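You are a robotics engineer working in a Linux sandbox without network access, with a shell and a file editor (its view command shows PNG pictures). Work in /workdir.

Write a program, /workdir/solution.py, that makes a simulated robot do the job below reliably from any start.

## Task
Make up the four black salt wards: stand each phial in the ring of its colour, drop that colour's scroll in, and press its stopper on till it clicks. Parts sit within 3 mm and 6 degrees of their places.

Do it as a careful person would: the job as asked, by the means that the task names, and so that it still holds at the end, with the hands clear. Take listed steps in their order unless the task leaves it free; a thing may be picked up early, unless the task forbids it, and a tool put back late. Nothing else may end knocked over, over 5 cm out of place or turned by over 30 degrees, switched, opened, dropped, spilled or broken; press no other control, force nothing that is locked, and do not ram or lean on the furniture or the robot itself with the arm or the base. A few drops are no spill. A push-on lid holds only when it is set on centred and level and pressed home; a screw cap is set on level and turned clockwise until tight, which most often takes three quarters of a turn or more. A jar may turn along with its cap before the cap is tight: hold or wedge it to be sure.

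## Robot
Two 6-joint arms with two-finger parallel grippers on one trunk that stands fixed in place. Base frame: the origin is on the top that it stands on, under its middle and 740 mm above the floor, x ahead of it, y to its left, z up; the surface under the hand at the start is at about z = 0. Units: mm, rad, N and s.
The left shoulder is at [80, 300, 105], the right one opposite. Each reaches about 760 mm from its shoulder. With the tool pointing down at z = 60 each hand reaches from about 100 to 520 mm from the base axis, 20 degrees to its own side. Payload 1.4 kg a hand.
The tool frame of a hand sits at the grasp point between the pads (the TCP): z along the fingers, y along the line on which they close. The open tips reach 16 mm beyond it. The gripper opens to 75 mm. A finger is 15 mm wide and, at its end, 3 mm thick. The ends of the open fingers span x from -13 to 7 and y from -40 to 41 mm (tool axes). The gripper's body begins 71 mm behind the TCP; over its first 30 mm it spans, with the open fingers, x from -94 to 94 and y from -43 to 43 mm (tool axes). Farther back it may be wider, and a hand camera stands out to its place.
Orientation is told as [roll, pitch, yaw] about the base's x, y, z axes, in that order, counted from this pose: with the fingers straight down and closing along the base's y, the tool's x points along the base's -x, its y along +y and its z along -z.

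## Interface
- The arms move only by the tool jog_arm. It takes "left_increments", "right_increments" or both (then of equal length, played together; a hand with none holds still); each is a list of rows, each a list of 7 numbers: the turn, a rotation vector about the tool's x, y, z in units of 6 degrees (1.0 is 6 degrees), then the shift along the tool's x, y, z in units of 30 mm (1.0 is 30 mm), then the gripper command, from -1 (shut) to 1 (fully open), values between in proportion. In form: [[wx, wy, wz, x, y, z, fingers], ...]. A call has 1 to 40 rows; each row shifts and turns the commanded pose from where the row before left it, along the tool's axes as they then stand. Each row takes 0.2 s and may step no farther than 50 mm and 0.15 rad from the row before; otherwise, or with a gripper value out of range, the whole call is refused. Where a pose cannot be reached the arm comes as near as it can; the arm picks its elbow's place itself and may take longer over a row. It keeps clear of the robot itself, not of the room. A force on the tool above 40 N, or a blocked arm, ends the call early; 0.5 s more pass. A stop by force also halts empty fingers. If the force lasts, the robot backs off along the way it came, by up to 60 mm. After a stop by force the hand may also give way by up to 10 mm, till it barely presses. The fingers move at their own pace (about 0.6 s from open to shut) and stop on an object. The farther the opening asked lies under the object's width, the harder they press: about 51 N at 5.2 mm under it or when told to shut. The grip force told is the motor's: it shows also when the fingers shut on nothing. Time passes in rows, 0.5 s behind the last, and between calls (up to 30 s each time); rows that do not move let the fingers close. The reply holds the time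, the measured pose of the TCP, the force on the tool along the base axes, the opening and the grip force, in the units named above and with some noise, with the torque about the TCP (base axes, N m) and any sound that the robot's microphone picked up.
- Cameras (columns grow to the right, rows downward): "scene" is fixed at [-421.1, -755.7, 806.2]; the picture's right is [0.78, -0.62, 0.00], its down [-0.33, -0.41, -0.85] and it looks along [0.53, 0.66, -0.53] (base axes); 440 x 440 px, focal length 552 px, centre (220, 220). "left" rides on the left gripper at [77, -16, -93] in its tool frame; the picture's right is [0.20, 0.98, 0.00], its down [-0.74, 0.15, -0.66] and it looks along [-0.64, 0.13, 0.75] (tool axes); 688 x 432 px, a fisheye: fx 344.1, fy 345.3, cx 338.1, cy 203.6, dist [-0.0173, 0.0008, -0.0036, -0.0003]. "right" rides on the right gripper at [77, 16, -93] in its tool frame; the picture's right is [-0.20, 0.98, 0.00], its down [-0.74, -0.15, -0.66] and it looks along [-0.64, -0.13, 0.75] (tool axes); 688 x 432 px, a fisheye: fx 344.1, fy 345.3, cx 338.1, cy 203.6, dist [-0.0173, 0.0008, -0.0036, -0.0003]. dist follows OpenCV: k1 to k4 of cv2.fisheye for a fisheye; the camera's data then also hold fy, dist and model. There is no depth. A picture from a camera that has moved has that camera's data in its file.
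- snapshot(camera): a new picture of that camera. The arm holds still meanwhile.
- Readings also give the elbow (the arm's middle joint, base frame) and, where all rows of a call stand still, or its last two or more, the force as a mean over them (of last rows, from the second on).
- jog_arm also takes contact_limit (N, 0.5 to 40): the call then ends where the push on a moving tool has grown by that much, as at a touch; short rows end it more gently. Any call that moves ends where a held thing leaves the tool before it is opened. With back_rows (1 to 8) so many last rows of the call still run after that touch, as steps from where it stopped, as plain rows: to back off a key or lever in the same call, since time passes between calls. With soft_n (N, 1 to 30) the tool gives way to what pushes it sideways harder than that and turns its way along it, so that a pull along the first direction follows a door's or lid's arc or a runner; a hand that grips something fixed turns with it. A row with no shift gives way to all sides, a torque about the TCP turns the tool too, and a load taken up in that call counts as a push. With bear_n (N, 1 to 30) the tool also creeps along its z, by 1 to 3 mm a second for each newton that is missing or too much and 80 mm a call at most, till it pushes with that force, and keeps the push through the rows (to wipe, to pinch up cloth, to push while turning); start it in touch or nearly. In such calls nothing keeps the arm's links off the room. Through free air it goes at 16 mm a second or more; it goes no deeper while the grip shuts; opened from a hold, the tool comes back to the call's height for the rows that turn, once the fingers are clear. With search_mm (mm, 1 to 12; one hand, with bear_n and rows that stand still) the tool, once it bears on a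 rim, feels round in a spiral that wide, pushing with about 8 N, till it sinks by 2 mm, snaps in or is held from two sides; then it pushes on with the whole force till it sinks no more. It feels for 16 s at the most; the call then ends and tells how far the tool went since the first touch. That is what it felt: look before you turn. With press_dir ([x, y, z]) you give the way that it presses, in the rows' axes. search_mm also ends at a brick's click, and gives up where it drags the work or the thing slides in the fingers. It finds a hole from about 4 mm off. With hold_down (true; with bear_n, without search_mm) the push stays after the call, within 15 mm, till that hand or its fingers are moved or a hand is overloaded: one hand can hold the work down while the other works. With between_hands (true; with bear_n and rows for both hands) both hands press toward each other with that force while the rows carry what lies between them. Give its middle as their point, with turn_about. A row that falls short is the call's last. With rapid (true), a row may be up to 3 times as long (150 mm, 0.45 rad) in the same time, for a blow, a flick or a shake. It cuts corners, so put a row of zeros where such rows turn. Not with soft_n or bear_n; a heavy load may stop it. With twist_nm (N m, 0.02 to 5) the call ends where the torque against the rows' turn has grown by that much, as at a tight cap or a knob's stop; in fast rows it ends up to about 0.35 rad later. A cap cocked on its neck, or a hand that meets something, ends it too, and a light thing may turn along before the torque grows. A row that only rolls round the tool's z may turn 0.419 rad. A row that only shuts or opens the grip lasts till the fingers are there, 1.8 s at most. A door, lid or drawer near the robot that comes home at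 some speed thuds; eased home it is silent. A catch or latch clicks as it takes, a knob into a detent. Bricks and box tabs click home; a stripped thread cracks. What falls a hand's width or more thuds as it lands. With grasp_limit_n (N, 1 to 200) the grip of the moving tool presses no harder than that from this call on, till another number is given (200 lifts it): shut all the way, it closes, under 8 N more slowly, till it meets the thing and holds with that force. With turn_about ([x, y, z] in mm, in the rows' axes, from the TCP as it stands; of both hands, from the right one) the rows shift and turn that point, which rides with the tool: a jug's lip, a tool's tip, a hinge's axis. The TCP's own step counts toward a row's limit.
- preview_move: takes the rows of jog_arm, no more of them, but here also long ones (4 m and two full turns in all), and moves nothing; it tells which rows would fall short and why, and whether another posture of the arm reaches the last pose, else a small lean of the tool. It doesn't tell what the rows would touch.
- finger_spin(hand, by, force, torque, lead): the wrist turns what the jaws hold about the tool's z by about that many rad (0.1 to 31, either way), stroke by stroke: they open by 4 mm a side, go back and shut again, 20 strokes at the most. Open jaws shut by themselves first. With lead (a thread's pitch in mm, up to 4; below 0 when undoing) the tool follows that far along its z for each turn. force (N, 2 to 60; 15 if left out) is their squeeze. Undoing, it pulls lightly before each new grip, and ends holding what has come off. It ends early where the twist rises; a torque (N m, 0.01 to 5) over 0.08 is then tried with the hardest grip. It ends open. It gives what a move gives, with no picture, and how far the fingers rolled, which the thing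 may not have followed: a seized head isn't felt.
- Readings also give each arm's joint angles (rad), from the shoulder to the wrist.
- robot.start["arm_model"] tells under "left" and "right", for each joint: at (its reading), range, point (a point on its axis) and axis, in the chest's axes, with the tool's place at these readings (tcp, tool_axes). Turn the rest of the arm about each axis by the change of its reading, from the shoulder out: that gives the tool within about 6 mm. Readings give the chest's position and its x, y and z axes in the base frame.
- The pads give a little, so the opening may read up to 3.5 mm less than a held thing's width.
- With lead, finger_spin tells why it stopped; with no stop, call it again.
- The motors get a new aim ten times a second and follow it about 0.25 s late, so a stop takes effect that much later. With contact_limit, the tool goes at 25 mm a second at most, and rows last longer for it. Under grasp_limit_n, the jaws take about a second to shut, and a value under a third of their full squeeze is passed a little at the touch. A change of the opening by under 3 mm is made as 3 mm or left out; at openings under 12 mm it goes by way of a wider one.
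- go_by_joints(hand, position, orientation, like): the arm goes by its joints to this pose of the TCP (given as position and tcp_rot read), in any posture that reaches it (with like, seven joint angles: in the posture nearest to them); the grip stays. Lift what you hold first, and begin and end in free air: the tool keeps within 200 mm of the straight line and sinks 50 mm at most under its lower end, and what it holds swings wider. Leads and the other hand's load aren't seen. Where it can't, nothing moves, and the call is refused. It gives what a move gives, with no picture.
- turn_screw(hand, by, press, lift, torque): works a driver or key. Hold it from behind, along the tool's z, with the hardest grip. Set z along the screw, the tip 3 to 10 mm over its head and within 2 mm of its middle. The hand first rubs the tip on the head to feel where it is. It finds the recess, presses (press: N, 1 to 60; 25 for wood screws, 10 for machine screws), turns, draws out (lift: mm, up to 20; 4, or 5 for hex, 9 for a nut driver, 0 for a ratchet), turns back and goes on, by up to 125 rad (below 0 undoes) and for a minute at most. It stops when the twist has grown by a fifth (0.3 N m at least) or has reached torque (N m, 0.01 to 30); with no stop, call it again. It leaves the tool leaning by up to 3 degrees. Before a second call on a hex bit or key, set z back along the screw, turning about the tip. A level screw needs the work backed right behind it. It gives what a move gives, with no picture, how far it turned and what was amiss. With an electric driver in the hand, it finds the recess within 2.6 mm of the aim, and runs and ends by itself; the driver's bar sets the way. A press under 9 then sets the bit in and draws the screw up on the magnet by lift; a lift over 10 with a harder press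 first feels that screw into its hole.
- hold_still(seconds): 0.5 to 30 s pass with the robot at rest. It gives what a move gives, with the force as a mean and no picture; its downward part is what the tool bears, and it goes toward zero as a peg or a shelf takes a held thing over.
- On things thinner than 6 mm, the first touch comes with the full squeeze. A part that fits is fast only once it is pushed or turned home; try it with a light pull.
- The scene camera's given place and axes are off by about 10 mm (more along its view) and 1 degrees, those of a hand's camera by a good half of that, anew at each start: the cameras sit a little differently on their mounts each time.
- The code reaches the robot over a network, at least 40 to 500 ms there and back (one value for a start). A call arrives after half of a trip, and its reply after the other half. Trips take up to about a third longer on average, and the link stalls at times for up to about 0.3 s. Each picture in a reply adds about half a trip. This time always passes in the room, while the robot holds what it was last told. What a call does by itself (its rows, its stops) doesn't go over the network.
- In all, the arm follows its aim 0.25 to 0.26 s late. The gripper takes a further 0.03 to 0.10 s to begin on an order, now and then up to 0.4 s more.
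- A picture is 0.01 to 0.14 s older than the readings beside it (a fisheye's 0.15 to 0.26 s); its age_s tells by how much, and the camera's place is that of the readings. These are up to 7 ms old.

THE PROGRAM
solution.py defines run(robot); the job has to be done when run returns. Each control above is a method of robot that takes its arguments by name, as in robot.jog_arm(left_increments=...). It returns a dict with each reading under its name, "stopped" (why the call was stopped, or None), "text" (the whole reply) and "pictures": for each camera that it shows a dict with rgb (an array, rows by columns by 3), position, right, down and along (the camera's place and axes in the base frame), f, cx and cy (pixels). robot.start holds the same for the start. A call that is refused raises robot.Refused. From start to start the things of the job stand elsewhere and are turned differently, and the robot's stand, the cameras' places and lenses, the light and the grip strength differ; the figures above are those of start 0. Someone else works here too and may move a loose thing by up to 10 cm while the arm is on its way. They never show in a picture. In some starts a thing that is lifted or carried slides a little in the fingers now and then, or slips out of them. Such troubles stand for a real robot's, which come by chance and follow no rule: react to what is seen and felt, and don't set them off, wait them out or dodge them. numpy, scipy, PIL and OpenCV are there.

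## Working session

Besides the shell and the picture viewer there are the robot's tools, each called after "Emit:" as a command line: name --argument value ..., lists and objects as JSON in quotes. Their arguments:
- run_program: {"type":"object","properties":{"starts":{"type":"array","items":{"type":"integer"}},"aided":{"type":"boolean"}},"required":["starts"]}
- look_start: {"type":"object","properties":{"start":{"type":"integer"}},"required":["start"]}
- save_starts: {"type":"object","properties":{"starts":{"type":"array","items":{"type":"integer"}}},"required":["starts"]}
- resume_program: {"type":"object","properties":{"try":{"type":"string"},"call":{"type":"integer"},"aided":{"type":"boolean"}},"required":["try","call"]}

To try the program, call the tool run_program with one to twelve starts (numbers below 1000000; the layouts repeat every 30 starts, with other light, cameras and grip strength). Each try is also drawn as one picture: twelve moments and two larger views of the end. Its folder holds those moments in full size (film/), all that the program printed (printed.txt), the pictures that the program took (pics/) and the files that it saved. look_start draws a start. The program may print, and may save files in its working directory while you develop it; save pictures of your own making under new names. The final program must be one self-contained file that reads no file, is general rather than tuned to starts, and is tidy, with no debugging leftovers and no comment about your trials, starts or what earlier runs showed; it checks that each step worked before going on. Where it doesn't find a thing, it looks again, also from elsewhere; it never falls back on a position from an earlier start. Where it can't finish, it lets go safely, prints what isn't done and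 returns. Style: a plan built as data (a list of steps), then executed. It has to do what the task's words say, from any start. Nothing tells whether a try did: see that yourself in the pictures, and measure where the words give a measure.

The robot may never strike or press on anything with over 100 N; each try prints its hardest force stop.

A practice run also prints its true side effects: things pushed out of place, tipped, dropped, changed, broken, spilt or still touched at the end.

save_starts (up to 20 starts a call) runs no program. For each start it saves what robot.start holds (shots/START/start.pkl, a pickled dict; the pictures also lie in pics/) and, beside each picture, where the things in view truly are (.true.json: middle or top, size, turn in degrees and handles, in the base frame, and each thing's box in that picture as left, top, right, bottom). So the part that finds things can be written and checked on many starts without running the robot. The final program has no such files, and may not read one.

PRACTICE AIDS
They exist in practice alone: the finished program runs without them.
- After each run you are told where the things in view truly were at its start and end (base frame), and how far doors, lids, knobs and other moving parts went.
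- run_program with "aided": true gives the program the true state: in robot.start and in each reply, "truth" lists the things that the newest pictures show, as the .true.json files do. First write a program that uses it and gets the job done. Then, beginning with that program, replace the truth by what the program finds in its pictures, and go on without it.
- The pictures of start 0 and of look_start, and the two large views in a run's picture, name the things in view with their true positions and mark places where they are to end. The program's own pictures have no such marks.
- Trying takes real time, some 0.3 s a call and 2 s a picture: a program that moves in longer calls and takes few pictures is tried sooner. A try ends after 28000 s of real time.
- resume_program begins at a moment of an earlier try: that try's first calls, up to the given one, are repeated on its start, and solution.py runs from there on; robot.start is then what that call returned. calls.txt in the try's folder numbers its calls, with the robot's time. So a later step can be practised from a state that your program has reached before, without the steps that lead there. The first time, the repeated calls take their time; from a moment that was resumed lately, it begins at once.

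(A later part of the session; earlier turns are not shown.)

```bash
cd /workdir && cat src/g_world.py src/h_space.py
```

```text
# ---------------------------------------------------------------- what lies on the table

def postures(kind, tilt):
    """The axes of a part that lies with this tilt."""
    turns = np.arange(0, np.pi if kind == "scroll" else 2 * np.pi, 20 * DEG)
    return np.cos(tilt * DEG) * UP + np.sin(tilt * DEG) * bearing(turns if tilt < 180 else turns[:1])


def on_ray(view, pixel, kind, colour, floor, axis=UP):
    """A part resting on this floor whose colour shows at this pixel; None if that is off the table."""
    ray, patch = view.rays(pixel), PATCHES[kind][0].height * axis
    reach = (floor + rest_height(kind, axis) + patch[2] - view.eye[2]) / min(ray[2], -1e-3)
    return Thing.resting(kind, colour, view.eye + reach * ray - patch, floor, axis) if 0 < reach < 520 else None


def support(thing, witnesses):
    """How well a thing's colour matches some pictures, and the thing moved to where they show it."""
    for _ in range(3):
        verdicts = [view.overlap(thing, clear) for view, clear in witnesses]
        shifts = [shift for match, share, shift in verdicts if share > 0.6 and match > 0.05]
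        shift = np.median(shifts, 0) if shifts else np.zeros(3)
        if np.linalg.norm(shift) < 0.7:
            break
        thing = thing.carried(frame(position=shift))
    return sum(match * share for match, share, _ in verdicts) / (sum(share for _, share, _ in verdicts) + 0.1), thing


def sharpness(thing, witnesses):
    """How much of a thing's outline these pictures show as edges."""
    shares = np.array([view.overlap(thing, clear)[1] for view, clear in witnesses])
    sightings = [view.measure(thing, clear, (4, 2.5, 2), (2, 2, 2, 0.08, 0.08)) for view, clear in witnesses]
    return shares @ [sighting.quality if sighting else 0 for sighting in sightings] / (shares.sum() + 0.1)


def distinct(guesses, count):
    """The best guesses, each (score, thing, ...), that differ in their place."""
    kept = []
    for guess in sorted(guesses, key=lambda guess: -guess[0]):
        if all(np.linalg.norm(guess[1].centre - other[1].centre) > 8 for other in kept):
            kept.append(guess)
    return kept[:count]


class World:
    """The parts' poses, kept up to date from every picture."""

    def __init__(self, arms):
        self.arms = arms
        self.things, self.boxes, self.leaflet = {}, {}, None
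        self.views, self.sightings, self.last_seen = [], [], {}

    @property
    def left_limit(self):
        """How far to the left the room is known to be free."""
        board = self.boxes.get("phial board")
        return max(self.arms[0].chain.base[1] + 110, board.pose[1, 3] + board.size[1] / 2 + 100 if board else 0)

    @property
    def riders(self):
        """The rings, and the parts that stand in the holder."""
        return [thing for thing in self.things.values() if thing.kind == "ring" or self.floor_at(thing.centre) == HOLDER[2]]

    def home(self, kind, colour):
        """A part as it sits in its place; None as long as what takes it is not in its own."""
        taker = self.things.get((FITS[kind].taker, colour))
        if taker is None or not (taker.kind == "ring" or self.at_home(*taker.key)):
            return None
        centre = taker.centre + taker.axis * (FITS[kind].height - taker.centre[2])
        return Thing(kind, colour, centre, taker.axis, [0.8, 0.8, 0.8, 0.015, 0.015, 0.01])

    def at_home(self, kind, colour):
        home, thing = self.home(kind, colour), self.things.get((kind, colour))
        return bool(home and thing and np.linalg.norm(home.centre - thing.centre) < 5)

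    def loose(self, colour):
        """The keys of a colour's parts that are neither in their places nor in a hand."""
        held = {arm.load.key for arm in self.arms if arm.load}
        return {(kind, colour) for kind in FITS if not self.at_home(kind, colour)} - held

    def views_of(self, things):
        """The pictures that confirm any of these things."""
        return [sighting.view for sighting in self.sightings if sighting.thing in things]

    def others(self, thing):
        return [other for other in self.things.values() if other.key != thing.key] + list(self.boxes.values())

    def forget(self, key):
        if key in self.things:
            self.last_seen[key] = self.things.pop(key).centre

    def floor_at(self, place, margin=0):
        """The height of what lies under a place, with the boxes grown by the margin."""
        return max([0] + [box.size[2] for box in self.boxes.values() if box.footprint(place) < margin])

    def floor_for(self, kind, place, margin=0):
        """The height at which a part stands there; phials stand in sockets."""
        floor = self.floor_at(place, margin)
        if kind == "phial" and floor == HOLDER[2]:
            return HOLDER_SEAT
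        return BOARD_SEAT if kind == "phial" and floor == BOARD_TOP else floor

    def fit_holder(self, views):
        """Enter the holder, from the rings on its top; tells whether they are all known.

        A single ring that is missing is taken to be on that free place in the row which looks most like it.
        """
        rings = np.array([thing.centre for thing in self.things.values() if thing.kind == "ring"])
        if len(rings) < len(COLOURS) - 1:
            return False
        row = np.linalg.svd(rings - rings.mean(0))[2][0]
        for colour in (colour for colour in COLOURS if ("ring", colour) not in self.things):
            places = [ring + side * RING_PITCH * row for ring in rings for side in (1, -1)]
            gaps = np.linalg.norm(np.array(places)[:, None] - rings, axis=2) / RING_PITCH
            guesses = [Thing("ring", colour, place) for place, gap in zip(places, gaps) if 0.5 < gap.min() and gap.max() < 3.5]
            matches = [support(guess, self.witnesses(guess, views))[0] for guess in guesses]
            if max(matches, default=0) < 0.15:
                return False
            self.things["ring", colour] = guesses[np.argmax(matches)]
            rings = np.vstack([rings, self.things["ring", colour].centre])
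        self.boxes["holder"] = Box(frame(turn(np.arctan2(row[1], row[0]) * UP), rings.mean(0) * [1, 1, 0.5]), HOLDER)
        return True

    def carry_along(self, riders):
        """Enter parts that have moved as one body, once two of them have been found again."""
        pairs = [(old.centre, self.things[old.key].centre) for old in riders if old.key in self.things]
        if len(pairs) > 1:
            (first, first_now), (last, last_now) = pairs[0], pairs[-1]
            if abs(np.linalg.norm(last - first) - np.linalg.norm(last_now - first_now)) < 4:
                rotation = turn(angle_about(UP, last - first, last_now - first_now) * UP)
                motion = frame(rotation, (first_now - rotation @ first) * [1, 1, 0])
                for old in riders:
                    self.things.setdefault(old.key, Thing(*old.key, apply(motion, old.centre)))

    def rough_sightings(self, view):
        """Upright parts that one picture shows by their shape alone, before the arms are calibrated."""
        clear = view.open
        for colour in COLOURS:
            for pixel, area in view.blobs(colour):
                guesses = []
                for kind in BODIES:
                    floor = np.mean(FLOORS[kind])
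                    thing = on_ray(view, pixel, kind, colour, floor)
                    if thing is None or view.overlap(thing, clear)[1] < 0.9 or (kind != "ring" and view.on_paper(pixel, area)):
                        continue
                    scale = np.sqrt(view.render(thing, PATCHES[kind][0])[1].sum() / area)
                    if 0.85 < scale < 1.25:
                        thing.state = np.r_[view.eye + (thing.centre - view.eye) * scale, UP]
                        thing.state[:3] += view.overlap(thing, clear)[2]
                        guesses.append((view.overlap(thing, clear)[0], thing))
                score, thing = max(guesses, key=lambda guess: guess[0], default=(0, None))
                sighting = view.measure(thing, clear, (4, 3, 2), (8, 8, 8, 0.06, 0.06)) if score > 0.7 else None
                if sighting:
                    yield sighting

    def calibrate(self):
        """A first fit of the arms' errors, from parts that several pictures agree on."""
        for view in self.views:
            view.place()
        rough, agreed = [s for view in self.views for s in self.rough_sightings(view)], []
        for kind, colour in itertools.product(BODIES, COLOURS):
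            same = [s for s in rough if (s.thing.kind, s.thing.colour) == (kind, colour)]
            groups = [[t for t in same if np.linalg.norm(t.thing.centre - s.thing.centre) < 45] for s in same]
            group = max(groups, key=len, default=[])
            if len(group) > 1:
                thing = Thing.resting(kind, colour, np.median([s.thing.centre for s in group], 0), np.mean(FLOORS[kind]))
                thing.spread[2] += np.ptp(FLOORS[kind])
                agreed += [replace(s, thing=thing) for s in group]
        for tolerance in (60, 20, 8, 4):
            adjust(self.arms, agreed, 2, tolerance)
        for view in self.views:
            view.place()

    def take_stock(self):
        """Find everything in the pictures so far; a first pass over the upright parts serves to calibrate the arms."""
        self.calibrate()
        for least, tilted in ((0.55, False), (0.45, True)):
            self.things, self.sightings = {}, []
            self.boxes = find_boards(self.views)
            self.leaflet = find_leaflet(self.views, self.boxes.values())
            self.search(self.views, set(itertools.product(BODIES, COLOURS)), least, tilted)
            for _ in range(2):
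                self.fit_holder(self.views)
                self.refit()
        self.fit_holder(self.views)

    def seeds(self, kind, colour, views):
        """Each patch of the part's colour that nothing else accounts for: an upright guess, the view and the pixel."""
        known = [thing for thing in self.things.values() if thing.colour == colour]
        floors = {*FLOORS[kind], *(self.floor_for(kind, box.pose[:3, 3]) for box in self.boxes.values() if kind != "ring")}
        for view in views:
            taken = [np.float32(view.pixels(thing.silhouette(view.eye))) for thing in known]
            for (pixel, area), floor in itertools.product(view.blobs(shade(kind, colour)), floors):
                thing = on_ray(view, pixel, kind, colour, floor)
                if thing is None or any(cv2.pointPolygonTest(shape, pixel, False) > 0 for shape in taken):
                    continue
                if kind != "ring" and all(floor != self.floor_for(kind, thing.centre, margin) for margin in (-20, 20)):
                    continue
                printed = self.leaflet and self.leaflet.distance(np.linspace(view.eye, thing.centre, 40)).min() < -12
                if not printed and 0.1 < area / max(view.render(thing, PATCHES[kind][0])[1].sum(), 1) < 1.7:
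                    yield thing, view, pixel

    def witnesses(self, thing, views):
        """The nearest pictures of a thing's place, each with the pixels that count for it."""
        facing = [view for view in views if sample(view.open, view.pixels(thing.centre))]
        facing.sort(key=lambda view: np.linalg.norm(view.eye - thing.centre))
        return [(view, view.clear(thing, self.others(thing))) for view in facing[:6]]

    def find(self, kind, colour, views, tilted):
        """The pose of a part that fits these pictures best, and how well it fits."""
        guesses, tried = [], []
        for seed, origin, pixel in self.seeds(kind, colour, views):
            if all(np.linalg.norm(seed.centre - place) > 6 for place in tried):
                tried.append(seed.centre)
                witnesses = self.witnesses(seed, views)
                guesses.append((*support(seed, witnesses), witnesses, origin, pixel))
        finalists = upright = distinct(guesses, 4)
        for tilt in TILTS[kind] if tilted else ():
            guesses = []
            for (_, seed, witnesses, origin, pixel), axis in itertools.product(upright, postures(kind, tilt)):
                thing = Thing.resting(kind, colour, seed.centre, seed.floor, axis)
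                if kind == "phial":
                    thing = on_ray(origin, pixel, kind, colour, self.floor_at(seed.centre), axis) or thing
                guesses.append((*support(thing, witnesses), witnesses))
            finalists = finalists + distinct(guesses, 2)
        verdicts = [((match + sharpness(thing, witnesses)) / 2, thing) for match, thing, witnesses, *_ in finalists if match > 0.3]
        return max(verdicts, key=lambda verdict: verdict[0], default=(0, None))

    def search(self, views, wanted, least, any_pose=True):
        """Enter those of the wanted parts that these pictures show, the plainest first."""
        for tilted, enough in ((False, 0.78), (any_pose, least)):
            for colour in COLOURS:
                while missing := [kind for kind in BODIES if (kind, colour) in wanted - self.things.keys()]:
                    guesses = [self.find(kind, colour, views, tilted) for kind in missing]
                    score, thing = max(guesses, key=lambda guess: guess[0])
                    if score < enough:
                        break
                    self.things[thing.key] = thing
                    self.sightings += filter(None, (self.sight(view, thing) for view in views if self.sightings))
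                    thing.score = score  # DBG
                    log("   found", thing, round(score, 2), thing.state.round(2))  # DBG
        adjust(self.arms, self.sightings)

    def reconsider(self, thing):
        """Find a part anew if the latest picture leaves any doubt about it, with earlier ones if it hasn't moved."""
        view, views = self.views[-1], self.views_of([thing])
        if view not in views:
            views = [view]
        elif thing.upright and view.overlap(thing, view.clear(thing, self.others(thing)))[0] > 0.65:
            return
        else:
            self.sightings = [sighting for sighting in self.sightings if sighting.thing is not thing]
        self.forget(thing.key)
        self.search(views, self.loose(thing.colour), 0.55)

    def sight(self, view, thing):
        """The thing as this picture shows it, if it is about where it should be."""
        if np.linalg.norm(thing.centre - view.eye) > 450 or unit(thing.centre - view.eye) @ view.pose[:3, 2] < 0.5:
            return None
        clear = view.clear(thing, self.others(thing))
        if view.overlap(thing, clear)[1] < 0.15:
            mouth_near = thing.kind == "phial" and np.linalg.norm(thing.centre + 50 * thing.axis - view.eye) < 220
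            for any_edge in (False, True) if mouth_near else ():
                sighting = view.measure(thing, clear, (4, 2, 2), (2, 2, 0.3, 0.01, 0.01), any_edge)
                if sighting and sighting.quality > 0.5:
                    return sighting
            return None
        match, moved = support(thing, [(view, clear)])
        for guess in (thing, moved) if match > 0.2 else ():
            sighting = view.measure(guess, clear, (4, 2.5, 2))
            if sighting:
                return replace(sighting, thing=thing)
        return None

    def refit(self):
        """Measure every part anew in every picture so far."""
        sightings = [self.sight(view, thing) for view in self.views for thing in self.things.values()]
        self.sightings = [sighting for sighting in sightings if sighting]
        adjust(self.arms, self.sightings, 3)
        for view in self.views:
            view.place()

    def observe(self, view):
        """Take in a new picture."""
        self.views.append(view)
        self.sightings += filter(None, (self.sight(view, thing) for thing in self.things.values()))
        adjust(self.arms, self.sightings)
        log("   view", len(self.views) - 1, " ".join(f"{s.thing.colour[0]}{s.thing.kind[:2]}:{s.misfit:.0f}" for s in self.sightings if s.view is view), (view.slack / DEG).round(2))  # DBG
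        self.sightings = [sighting for sighting in self.sightings if sighting.view is not view or sighting.misfit < 8]

    def votes(self, thing, views):
        """How many more of these pictures show the thing where it should be than show that place without it."""
        total = 0
        for view in views:
            clear = view.clear(thing, self.others(thing))
            match, share, _ = view.overlap(thing, clear)
            behind_glass = thing.kind == "scroll" and thing.floor > HOLDER[2]
            if view in self.views_of([thing]):
                total += 1
            elif share > 0.25:
                total += 1 if match > 0.3 or (behind_glass and view.tint(thing, clear) > 0.12) else -1
                log("   votes", thing, round(match, 2), round(share, 2), behind_glass and round(view.tint(thing, clear), 2))  # DBG
        return total
# ---------------------------------------------------------------- free space

@dataclass
class Box:
    pose: np.ndarray
    size: np.ndarray
    colour = None

    def distance(self, points):
        beyond = abs((points - self.pose[:3, 3]) @ self.pose[:3, :3]) - self.size / 2
        return np.linalg.norm(np.maximum(beyond, 0), axis=-1) + np.minimum(beyond.max(-1), 0)

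    def footprint(self, points):
        """The level distance from the box, below zero over it."""
        return Box(self.pose, self.size + 1e4 * UP).distance(points)

    def hides(self, thing, eye):
        beside = self.footprint(thing.centre) > 0 and thing.floor < self.size[2] - 5
        return beside and self.distance(np.linspace(eye, thing.centre * [1, 1, 0], 60)).min() < 5

    def silhouette(self, _):
        corners = np.array([[1, 1, 1], [1, -1, 1], [-1, -1, 1], [-1, 1, 1], [1, 1, 1]]) * self.size / 2
        return subdivide(apply(self.pose, corners), [30] * 4)[:, 0]


@dataclass
class Rod:
    centre: np.ndarray
    axis: np.ndarray
    radius: float
    length: float

    @classmethod
    def round(cls, thing):
        radii, heights = np.transpose(BODIES[thing.kind])
        return cls(thing.centre + thing.axis * (heights.min() + heights.max()) / 2, thing.axis, radii.max(), np.ptp(heights))

    def distance(self, points):
        offset = points - self.centre
        along = offset @ self.axis
        out = np.sqrt(np.maximum((offset ** 2).sum(-1) - along ** 2, 0)) - self.radius
        over = abs(along) - self.length / 2
        return np.hypot(np.maximum(out, 0), np.maximum(over, 0)) + np.minimum(np.maximum(out, over), 0)

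    def balls(self):
        reach = max(self.length / 2 - 0.6 * self.radius, 0)
        heights = np.linspace(-reach, reach, int(2 * reach / self.radius) + 2)
        return np.array([[*(self.centre + height * self.axis), self.radius] for height in heights])


TRUNK = Rod(400 * UP, UP, 55, 800)
LINK = 50


def hand_balls(width):
    """Balls (x, y, z, radius) that fill the gripper and its camera, in the tool frame."""
    balls = []
    for z, radius in ((14.6, 1.5), (10.5, 2), (5.5, 2.4), (-0.5, 2.9), (-8, 3.6), (-17, 5), (-29, 7.5), (-44, 11)):
        near, far = 6.3 - radius, -5.4 - 0.9 * (15.6 - z) + 1.3 * radius
        for x in np.linspace(near, far, int((near - far) / max(2 * radius, 6)) + 2):
            balls += [[x, side * (width / 2 + radius), z, radius] for side in (1, -1)]
    reach = max(30, width / 2 + 12)
    balls += [[x, y, -57, 17] for x in (-80, -56, -32, -8) for y in (-reach, 0, reach)]
    balls += [[-44, 0, -95, 36], [-44, 0, -135, 40], [10, 0, -130, 14], [38, 0, -122, 14], [80, 12, -98, 21], [80, -12, -98, 21]]
    return np.array(balls)


def arm_balls(arm, q, width, load=None):
    """The middles and radii of balls that fill an arm and its load, for an array of joint angles."""
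    balls = hand_balls(width) if load is None else np.vstack([hand_balls(width), Rod.round(load).balls()])
    joints = arm.chain.forward(q)[1]
    links = [joints[:, k] + share * (joints[:, k + 1] - joints[:, k]) for k in (1, 2) for share in (0.25, 0.5, 0.75, 1)]
    links = np.stack(links + [joints[:, 4], joints[:, 5]], 1)
    return np.hstack([apply(arm.true_tool(q, 0), balls[:, :3]), links]), np.r_[balls[:, 3], np.full(links.shape[1], LINK)]


def mosaic(views, height):
    """A grid on a level plane, and its colours as the logarithms of red over green and of green over blue."""
    grid = np.stack(np.meshgrid(np.arange(60, 720, 3.0), np.arange(-750, 690, 3.0), [height], indexing="ij"), -1)[:, :, 0]
    layers = []
    for view in views:
        pixels = np.float32(view.pixels(grid))
        level = np.log(cv2.remap(view.image, pixels, None, cv2.INTER_LINEAR) + np.float32(6))
        unseen = (sample(view.open, pixels) == 0) | (np.linalg.norm(grid - view.eye, axis=-1) > 560)
        layers.append(np.where(unseen[..., None], np.nan, level[..., :2] - level[..., 1:]))
    layers = np.sort(layers, 0)
    middle = np.maximum(np.isfinite(layers).sum(0, keepdims=True) - 1, 0) // 2
    return grid, *np.moveaxis(np.take_along_axis(layers, middle, 0)[0], -1, 0)


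def best_fit(layer, grid, template, yaws):
    """Where a template, a function of the offset from its middle, fits a map best, and how well."""
    steps = np.arange(-75, 76) * (grid[1, 0, 0] - grid[0, 0, 0])
    offsets = np.stack(np.meshgrid(steps, steps, [0], indexing="ij"), -1)[:, :, 0]
    fits = []
    for yaw in yaws:
        kernel = np.float32(template(offsets @ turn(yaw * UP)))
        match = cv2.filter2D(np.float32(layer), -1, kernel / kernel[kernel > 0].sum(), borderType=cv2.BORDER_CONSTANT)
        fits.append((match.max(), frame(turn(yaw * UP), grid.reshape(-1, 3)[match.argmax()])))
    return max(fits, key=lambda fit: fit[0])


def border(distance):
    return np.clip(-distance / 2, -1, 1) * (abs(distance) < 10)


def find_boards(views):
    """The pale boards on the brown table, as far as the pictures show them."""
    grid, redness, yellowness = mosaic(views, BOARD_TOP)
    pale = np.clip((np.nanmedian(redness[yellowness > 0.25]) - redness - 0.06) / 0.06, -1, 1)
    pale = np.nan_to_num(pale) * ((pale < 0) | (yellowness - redness > 0.06))
    found = {}
    for name, size in BOARDS.items():
        score, pose = best_fit(pale, grid, lambda p: border(Box(np.eye(4), size).footprint(p)), np.arange(0, 180, 1.5) * DEG)
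        log("   board", name, round(score, 2))  # DBG
        if score > 0.6:
            found[name] = Box(shifted(pose, -UP * size[2] / 2), size)
            pale *= found[name].distance(grid) > 6
    return found


def find_leaflet(views, boxes):
    """The leaflet's sloping front, by the line where the table gives way to paper."""
    grid, _, yellowness = mosaic(views, 0)
    paper = np.nan_to_num(np.clip((np.nanmedian(yellowness[yellowness > 0.22]) - 0.15 - yellowness) / 0.06, -1, 1))
    for box in boxes:
        paper *= box.distance(grid) > 15

    def front(p):
        return (border(-p[..., 0]) + 0.15 * (abs(p[..., 0] - 45) < 45)) * (abs(p[..., 1]) < LEAFLET[1] / 2)

    score, pose = best_fit(paper, grid, front, np.arange(-30, 30) * DEG)
    log("   leaflet", round(score, 2))  # DBG
    middle = frame(turn([0, LEAFLET_LEAN, 0])) @ frame(position=LEAFLET * [0.5, 0, 0.5])
    return Box(pose @ middle, LEAFLET) if score > 0.3 else None
```

```bash
cd /workdir && cat src/i_arm.py src/j_plan.py
```

```text
# ---------------------------------------------------------------- moving an arm

class Setback(Exception):
    """Something did not go as planned."""


class Lost(Setback):
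    """Something is not to be found, even in pictures of the whole table."""


class Arm(ArmModel):
    """Moves an arm to true poses, in spite of its joints' softness and friction."""

    STIFFNESS = np.array([80, 80, 80, 10, 10, 10])
    FRICTION = np.array([0.22, 0.4, 0.33, 0.2, 0.25, 0.25]) * DEG
    STILL = 0.05 * DEG
    TOUCH = 8.0

    def __init__(self, robot, hand):
        super().__init__(hand, robot.start)
        self.robot, self.command, self.opening = robot, self.reading, self.width
        self.lead, self.slack = np.zeros((2, 6))
        self.sounds = ""

    @property
    def tool(self):
        return self.true_tool(self.q, self.ways, self.slack)

    @property
    def overhang(self):
        """About how far the load hangs below the fingertips."""
        return 2 * np.linalg.norm(self.load.centre) + 10 if self.load else 0

    def send(self, poses, **options):
        """Command these poses of the tool, in rows that aren't too long."""
        rows = []
        for start, end in itertools.pairwise([self.command, *poses]):
            for pose in between(start, end, 35, 0.13):
                step, start = np.linalg.inv(start) @ pose, pose
                rows.append((pose, [*rotvec(step[:3, :3]) / (6 * DEG), *step[:3, 3] / 30, min(self.opening / 37.5 - 1, 1)]))
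        for batch in itertools.batched(rows, 40):
            reply = self.robot.jog_arm(**{f"{self.hand}_increments": np.array([row for _, row in batch]).tolist()}, **options)
            self.note(reply)
            self.command, self.sounds = batch[-1][0], self.sounds + str(reply.get("heard", ""))
            if "reach" in reply["text"] or "heard" in reply["text"] or reply["stopped"]: log("   TEXT", [l[:170] for l in reply["text"].splitlines() if not l.startswith(("left_", "right_", "chest", "head ", "t:")) and "joints allow" not in l])  # DBG
            if reply["stopped"] or ("out of reach" in reply["text"] and self.force < self.TOUCH):
                self.command, self.lead = self.reading, np.zeros(6)
                raise Setback(f"the {self.hand} arm stopped short: {reply['stopped'] or 'out of reach'}")

    def follow(self, path, touching=False):
        """Move through these joint readings, leading each joint by what its friction holds back."""
        commands, anchor = [], self.q
        for q in [*path, path[-1]]:
            moved = abs(q - anchor) > self.STILL
            self.lead, anchor = np.where(moved, np.sign(q - anchor), self.lead), np.where(moved, q, anchor)
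            commands.append(q + self.lead * self.FRICTION)
        self.send(self.chain.forward(np.array(commands))[0])
        if not touching:
            if self.force > self.TOUCH and np.linalg.norm((self.reading - self.command)[:3, 3]) > 14:
                raise Setback(f"something is in the {self.hand} arm's way")
            # Count the remaining error towards the command, so that the next move makes up for it.
            self.command = self.chain.forward(commands[-1] + 0.6 * (self.q - path[-1]))[0]

    def line(self, start, end, pace=10):
        """Joint readings along the straight way between two true poses, so many mm a row."""
        path = self.joints_for(between(start, end, pace, 0.06), self.ways, self.slack)
        if self.chain.slack(path).min() < 0:
            raise Setback(f"a move is beyond the {self.hand} arm's reach")
        return path

    def move(self, pose, pace=10, touching=False):
        """Move the tool straight to a true pose."""
        path = self.line(self.tool, pose, pace)
        ways = np.where(abs(path - self.q) > self.STILL, np.sign(path - self.q), self.ways)
        self.follow(path - self.errors[2] * (ways - self.ways), touching)

    def miss(self, pose):
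        """How far the lower end of the load, or else the tool, is from where this pose has it."""
        point = self.load.centre - self.load.axis * rest_height(self.load.kind, UP) if self.load else np.zeros(3)
        return apply(self.tool, point) - apply(pose, point)

    def settle(self, pose, tolerance):
        """Come down to a true pose with a run-up in every joint, again and again until it is met."""
        for _ in range(7):
            if np.linalg.norm(self.miss(pose) * [1, 1, 0.25]) < tolerance:
                break
            end, above = self.joints_for(np.array([pose, shifted(pose, 7 * UP)]), self.ways, self.slack)
            if self.chain.slack(np.array([end, above])).min() < 0:
                raise Setback(f"a move is beyond the {self.hand} arm's reach")
            run_up = above - end
            run_up[[0, 4, 5]] = -0.7 * DEG
            end -= self.errors[2] * (-np.sign(run_up) - self.ways)
            self.follow(end + np.array([1, 1, 0.75, 0.5, 0.25, 0])[:, None] * run_up)
            log("      miss", (self.miss(pose) @ turn(self.chain.azimuth(pose[:3, 3]) * UP)).round(1))  # DBG

    def bear(self, q, force):
        """Press the load straight down with this force, from these joint readings."""
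        tool, points, axes = self.chain.forward(q + self.errors[0])
        torques = np.cross(axes, apply(tool, self.load.centre) - points) @ UP * -force / 1000
        start = self.chain.inverse(self.command[None])[0]
        path = np.linspace(start, q + self.lead * self.FRICTION + torques / self.STIFFNESS, 7)[1:]
        if self.chain.slack(path).min() < 0:
            raise Setback(f"the {self.hand} arm cannot press here")
        self.send(self.chain.forward(np.vstack([path, path[-1:]]))[0])

    def grip(self, opening, force=200):
        self.opening = opening
        self.send([self.command], grasp_limit_n=force)

    def snapshot(self):
        return View(self.robot.snapshot(camera=self.hand)["pictures"][self.hand], self)

    def polar(self, azimuth, radius, height, lean, spin=0):
        """The joint angles for a tool pose given round this arm's waist, in mm and degrees."""
        place = self.chain.base + radius * bearing(azimuth * DEG) + height * UP
        return self.chain.inverse(frame(attitude((azimuth + spin) * DEG, lean * DEG), place)[None])[0]

    def joint_line(self, corners):
        """Rows of joint angles along straight lines between these."""
        path = []
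        for start, end in itertools.pairwise(corners):
            tools = self.chain.forward(np.linspace(start, end, 9))[0]
            length = np.linalg.norm(np.diff(tools[:, :3, 3], axis=0), axis=1).max() * 8
            angle = np.linalg.norm(rotvec(tools[1:, :3, :3] @ np.swapaxes(tools[:-1, :3, :3], 1, 2)), axis=1).max() * 8
            path += list(np.linspace(start, end, int(max(length / 28, angle / 0.1, abs(end - start).max() / 0.1)) + 2)[1:])
# ---------------------------------------------------------------- choosing grasps and ways

@dataclass
class Grip:
    """How a kind of part is held: where along its axis, how far along the fingers, how hard, and from how far."""
    height: float
    depth: float
    force: float
    rise: float


GRIPS = {"phial": Grip(25, 7, 30, 50), "scroll": Grip(14, 7, 12, 35), "stopper": Grip(0.5, 10, 200, 35)}
LEANS, HEADINGS = np.arange(-180, 180, 5) * DEG, np.arange(0, 360, 12) * DEG
DETOURS = [(25, 0), (60, 0), (100, 0), (25, 40), (60, 50), (100, 70), (70, 120), (130, 130), (0, 80)]
HOP_COST = 5.0


def diameter(kind):
    return 2 * max(radius for radius, _ in BODIES[kind])


def open_width(kind):
    return diameter(kind) + 18


def backed(poses, by):
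    return poses @ frame(position=-by * UP)


def grasp_poses(thing, axes):
    """Tool poses with these axes that hold the thing, with the fingertips off its floor."""
    grip = GRIPS[thing.kind]
    poses = frame(axes, thing.centre + grip.height * thing.axis - grip.depth * axes[..., 2])
    tips = np.array(list(itertools.product(FINGER_OUTLINE[1:3, 0], np.array([-0.5, 0.5]) * open_width(thing.kind), [16])))
    poses[..., 2, 3] += np.maximum(thing.floor + 2.5 - apply(poses, tips)[..., 2].min(-1), 0)
    return poses


def holding_poses(load, target, axes):
    """Tool poses, as near to these axes as may be, that bring the load to the target."""
    axes = align(axes @ load.axis, target.axis) @ axes
    return frame(axes, target.centre - axes @ load.centre)


@dataclass
class Hop:
    """One pick and place: the arm, its grasp, where the part is to go and whether that is its goal."""
    arm: Arm
    thing: Thing
    grasp: np.ndarray
    target: Thing
    final: bool
    cost: float


class Planner:
    def __init__(self, world):
        self.world = world
        self.tried = []

    def clearances(self, arm, q, width, ignored=(), load=None, alone=False):
        """For each row of joint angles, the least room round the arm; the fingertips may come nearer to floors."""
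        world = self.world
        middles, radii = arm_balls(arm, q, width, load)
        floors = np.min([middles[..., 2], *(box.distance(middles) for box in world.boxes.values())], 0)
        room = [np.where(radii < 4, 4 * floors - 3 * radii, floors)]
        room += [Rod.round(thing).distance(middles) for thing in world.things.values()
                 if thing.kind != "ring" and thing.key not in ignored]
        room += [world.leaflet.distance(middles) + 3] if world.leaflet else []
        room += [world.left_limit - middles[..., 1] + 15, TRUNK.distance(middles)]
        upper_arm = np.linalg.norm(middles[:, :, None] - middles[:, None, radii == LINK][:, :, :4], axis=-1).min(-1) - 40
        pedestal = Rod(arm.chain.base + 55 * UP, UP, 66, 130).distance(middles)
        room += [np.where(radii == LINK, np.inf, np.minimum(upper_arm, pedestal))]
        if not alone:
            other = world.arms[1 - world.arms.index(arm)]
            centres, sizes = arm_balls(other, other.q[None], other.width)
            bulk = cKDTree(np.vstack([centres[0, sizes > 15], other.tool[None, :3, 3]]))
            room += [bulk.query(middles, distance_upper_bound=150)[0] - 60]
        return (np.min(room, 0) - radii).min(-1)

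    def rate(self, arm, poses, thing):
        """The cost of taking or leaving the thing with each of these tool poses; infinite where that won't do.

        A pose like one that has been tried in vain costs more.
        """
        rise, flat = GRIPS[thing.kind].rise, poses.reshape(-1, 4, 4)
        costs = np.full(len(flat), np.inf)
        ignored = [key for key, other in self.world.things.items() if other.colour == thing.colour
                   and (key == thing.key or np.linalg.norm((other.centre - thing.centre)[:2]) < 10)]
        rows = np.flatnonzero((flat[:, 2, 2] < -0.15) & (abs(flat[:, 2, 1]) < 0.4))
        q = np.array([arm.joints_for(p) for p in (flat[rows], backed(flat[rows], rise), shifted(flat[rows], 0.8 * rise * UP))])
        slack = arm.chain.slack(q).min(0)
        rows, q, slack = rows[slack > 3 * DEG], q[:, slack > 3 * DEG], slack[slack > 3 * DEG]
        if len(rows):
            room = np.min([self.clearances(arm, part, open_width(thing.kind), ignored, alone=True) for part in q[:2]], 0)
            lean = np.arctan2(-flat[rows, 2, 0], -flat[rows, 2, 2])
            cost = ((lean - 20 * DEG) / (18 * DEG)) ** 2 + (np.maximum(14 - room, 0) / 6) ** 2
            cost += (np.maximum(12 * DEG - slack, 0) / (7 * DEG)) ** 2 + (flat[rows, 2, 1] / 0.2) ** 2
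            cost += (((q[0] - arm.ready)[:, 4:] / [50 * DEG, 110 * DEG]) ** 2).sum(1)
            for pose in (pose for hand, key, pose in self.tried if (hand, key) == (arm, thing.key)):
                cost += 2.5 * np.exp(-(((flat[rows] - pose) / [0.5, 0.5, 0.5, 30]) ** 2).sum((1, 2)))
            costs[rows] = np.where(room > 0, cost, np.inf)
        return costs.reshape(poses.shape[:-2])

    def station(self, thing):
        """For each arm and lean to the thing's axis, the cost of its best grasp; also those grasps."""
        poses = grasp_poses(thing, attitude(HEADINGS[None], LEANS[:, None], thing.axis))
        costs = np.array([self.rate(arm, poses, thing) for arm in self.world.arms])
        return costs.min(2), poses[np.arange(len(LEANS)), costs.argmin(2)]

    def free_spots(self, thing, count):
        """Well spread, roomy places between the boards' middles, or on a board, to set a part down."""
        world = self.world
        ys = [box.pose[1, 3] for box in world.boxes.values()]
        spots = np.array(list(itertools.product(np.arange(200, 480, 15.0), np.arange(min(ys) - 60, max(ys) - 60, 15.0), [0])))
        room = [np.linalg.norm((spots - other.centre)[:, :2], axis=1) - 15 for other in world.things.values() if other.key != thing.key]
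        room += [1.5 * abs(box.footprint(spots)) if name == "stopper board" else box.footprint(spots) for name, box in world.boxes.items()]
        room = np.min(room + ([world.leaflet.distance(spots) - 40] if world.leaflet else []), 0)
        chosen = []
        while len(chosen) < count and room.max() > 28:
            chosen.append(spots[room.argmax()])
            room[np.linalg.norm(spots - chosen[-1], axis=1) < 90] = 0
        return [spot + world.floor_at(spot) * UP for spot in chosen]

    def first_hop(self, thing, goal):
        """The first of the hops that bring a part to its goal most easily, by way of free spots if need be."""
        departure, grasps = self.station(thing)
        onward = [(self.station(goal)[0], goal, None)]
        if (departure + onward[0][0]).min() > HOP_COST + 1:
            axes = [UP] if thing.axis[2] > 0.3 else [UP, *bearing(np.arange(0, 360, 60) * DEG)]
            axes += [-UP] if thing.axis[2] < -0.3 else []
            stops = [Thing.resting(*thing.key, spot, spot[2], axis) for spot in self.free_spots(thing, 5) for axis in axes]
            stations = [self.station(stop) for stop in stops]
            tips = range(-3, 4) if thing.kind == "stopper" else [0]
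            for _ in range(3):
                best = np.min([costs for costs, *_ in onward], 0)
                onward = onward[:1] + [(np.roll(costs, tip, 1) + 0.15 * tip ** 2 + (costs + best).min() + HOP_COST, stop, np.roll(poses, tip, 1))
                                       for stop, (costs, poses) in zip(stops, stations) for tip in tips]
        totals = departure + np.array([costs for costs, *_ in onward])
        choice, hand, lean = np.unravel_index(totals.argmin(), totals.shape)
        _, target, poses = onward[choice]
        grasp = grasps[hand, lean]
        if choice:
            target = Thing.resting(*thing.key, target.centre, target.floor, poses[hand, lean, :3, :3] @ grasp[:3, :3].T @ thing.axis)
        log("   hop", thing, HANDS[hand], "lean", round(LEANS[lean] / DEG), "cost", totals.min().round(1), "direct", (departure + onward[0][0]).min().round(1), "to", target.state.round(1))  # DBG
        return Hop(self.world.arms[hand], thing, grasp, target, choice == 0, totals.min())

    def placings(self, arm, target):
        """The cost of the best tool pose that brings the arm's load to the target, and that pose."""
        pose = holding_poses(arm.load, target, arm.tool[:3, :3])
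        axes = turn(np.arange(0, 360, 6)[:, None] * DEG * target.axis) @ pose[:3, :3]
        poses = frame(axes, target.centre - axes @ arm.load.centre)
        costs = self.rate(arm, poses, target)
        return costs.min(), poses[costs.argmin()]

    def placing(self, arm, target):
        cost, pose = self.placings(arm, target)
        if not np.isfinite(cost):
            raise Setback(f"there is no room to put the {target}")
        self.tried.append((arm, target.key, pose))
        return pose

    def refuge(self, arm):
        """The easiest way to leave the arm's load on a free spot."""
        axes = [UP, *bearing(np.arange(0, 360, 45) * DEG)]
        for gap in (0, 12, 35):
            stops = [Thing.resting(*arm.load.key, spot, spot[2] + gap, axis)
                     for spot in self.free_spots(arm.load, 8) for axis in axes]
            costs = [self.placings(arm, stop)[0] + 30 * (not stop.upright) for stop in stops]
            if np.isfinite(costs).any():
                return stops[np.argmin(costs)]
        raise Setback(f"there is no room to set the {arm.load} down")

    def roomy(self, arm, pose, room=15):
        """Whether the arm reaches this pose with room to spare, once the other arm is out of the way."""
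        q = arm.joints_for(pose[None])
        return arm.chain.slack(q)[0] > 3 * DEG and self.clearances(arm, q, arm.opening, load=arm.load, alone=True)[0] > room

    def vantages(self, place):
        """Arms and tool poses from which a camera has a good view of a place, the handiest first."""
        found = []
        for arm, spin in itertools.product(self.world.arms, (0, 45, -45)):
            heading, radius = arm.chain.azimuth(place) + spin * DEG, np.linalg.norm((place - arm.chain.base)[:2])
            for back, height, lean in ((50, 150, 10), (90, 170, 15), (70, 220, 15), (150, 200, 25), (220, 240, 25)):
                pose = frame(attitude(heading, lean * DEG), place * [1, 1, 0] - back * bearing(heading) + (height + arm.overhang) * UP)
                if self.roomy(arm, pose):
                    found.append((np.linalg.norm((pose - arm.tool)[:3, 3]) + radius + back + abs(spin), arm, pose))
                    break
        return [(arm, pose) for _, arm, pose in sorted(found, key=lambda vantage: vantage[0])]

    def route(self, arm, goal):
        """Rows of joint angles that lead to the goal with the most room, by way of raised poses."""
        def detours(q):
            pose = arm.chain.forward(q)[0]
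            inward = -bearing(arm.chain.azimuth(pose[:3, 3]))
            vias = arm.chain.inverse(np.array([shifted(pose, up * UP + pull * inward) for up, pull in DETOURS]))
            return [q, *vias[arm.chain.slack(vias) > 2 * DEG]]

        width = max(arm.width, arm.opening)
        ends = np.array([arm.q, goal])
        room_at_ends = self.clearances(arm, ends, width, load=arm.load)
        wanted, allowances = min(22, *np.maximum(room_at_ends, 0) + 6), np.array([max(12, 6 - room_at_ends[0]), 12])
        options = [np.array([arm.q, first, second, goal]) for first in detours(arm.q) for second in detours(goal)]
        options.sort(key=lambda corners: np.linalg.norm(np.diff(arm.chain.forward(corners)[0][:, :3, 3], axis=0), axis=1).sum())
        best = -np.inf, None
        for corners in options:
            path = arm.joint_line(corners)
            fine = np.vstack([path, (path[1:] + path[:-1]) / 2])
            gaps = np.linalg.norm(arm.chain.forward(fine)[0][:, None, :3, 3] - arm.chain.forward(ends)[0][:, :3, 3], axis=2)
            room = (self.clearances(arm, fine, width, load=arm.load) + (allowances * np.exp(-gaps / 25)).max(1)).min()
            if arm.load and arm.load.kind == "phial":
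                room = min(room, 25 + (20 - np.arccos(arm.true_tool(path, 0)[:, 2, :3] @ arm.load.axis).max() / DEG))
            best = max(best, (room, path), key=lambda option: option[0])
            if room > wanted:
                break
        log("   route room", round(best[0], 1), "rows", len(best[1]))  # DBG
        if best[0] < 2:
            raise Setback(f"the {arm.hand} arm finds no free way")
        return best[1]
```

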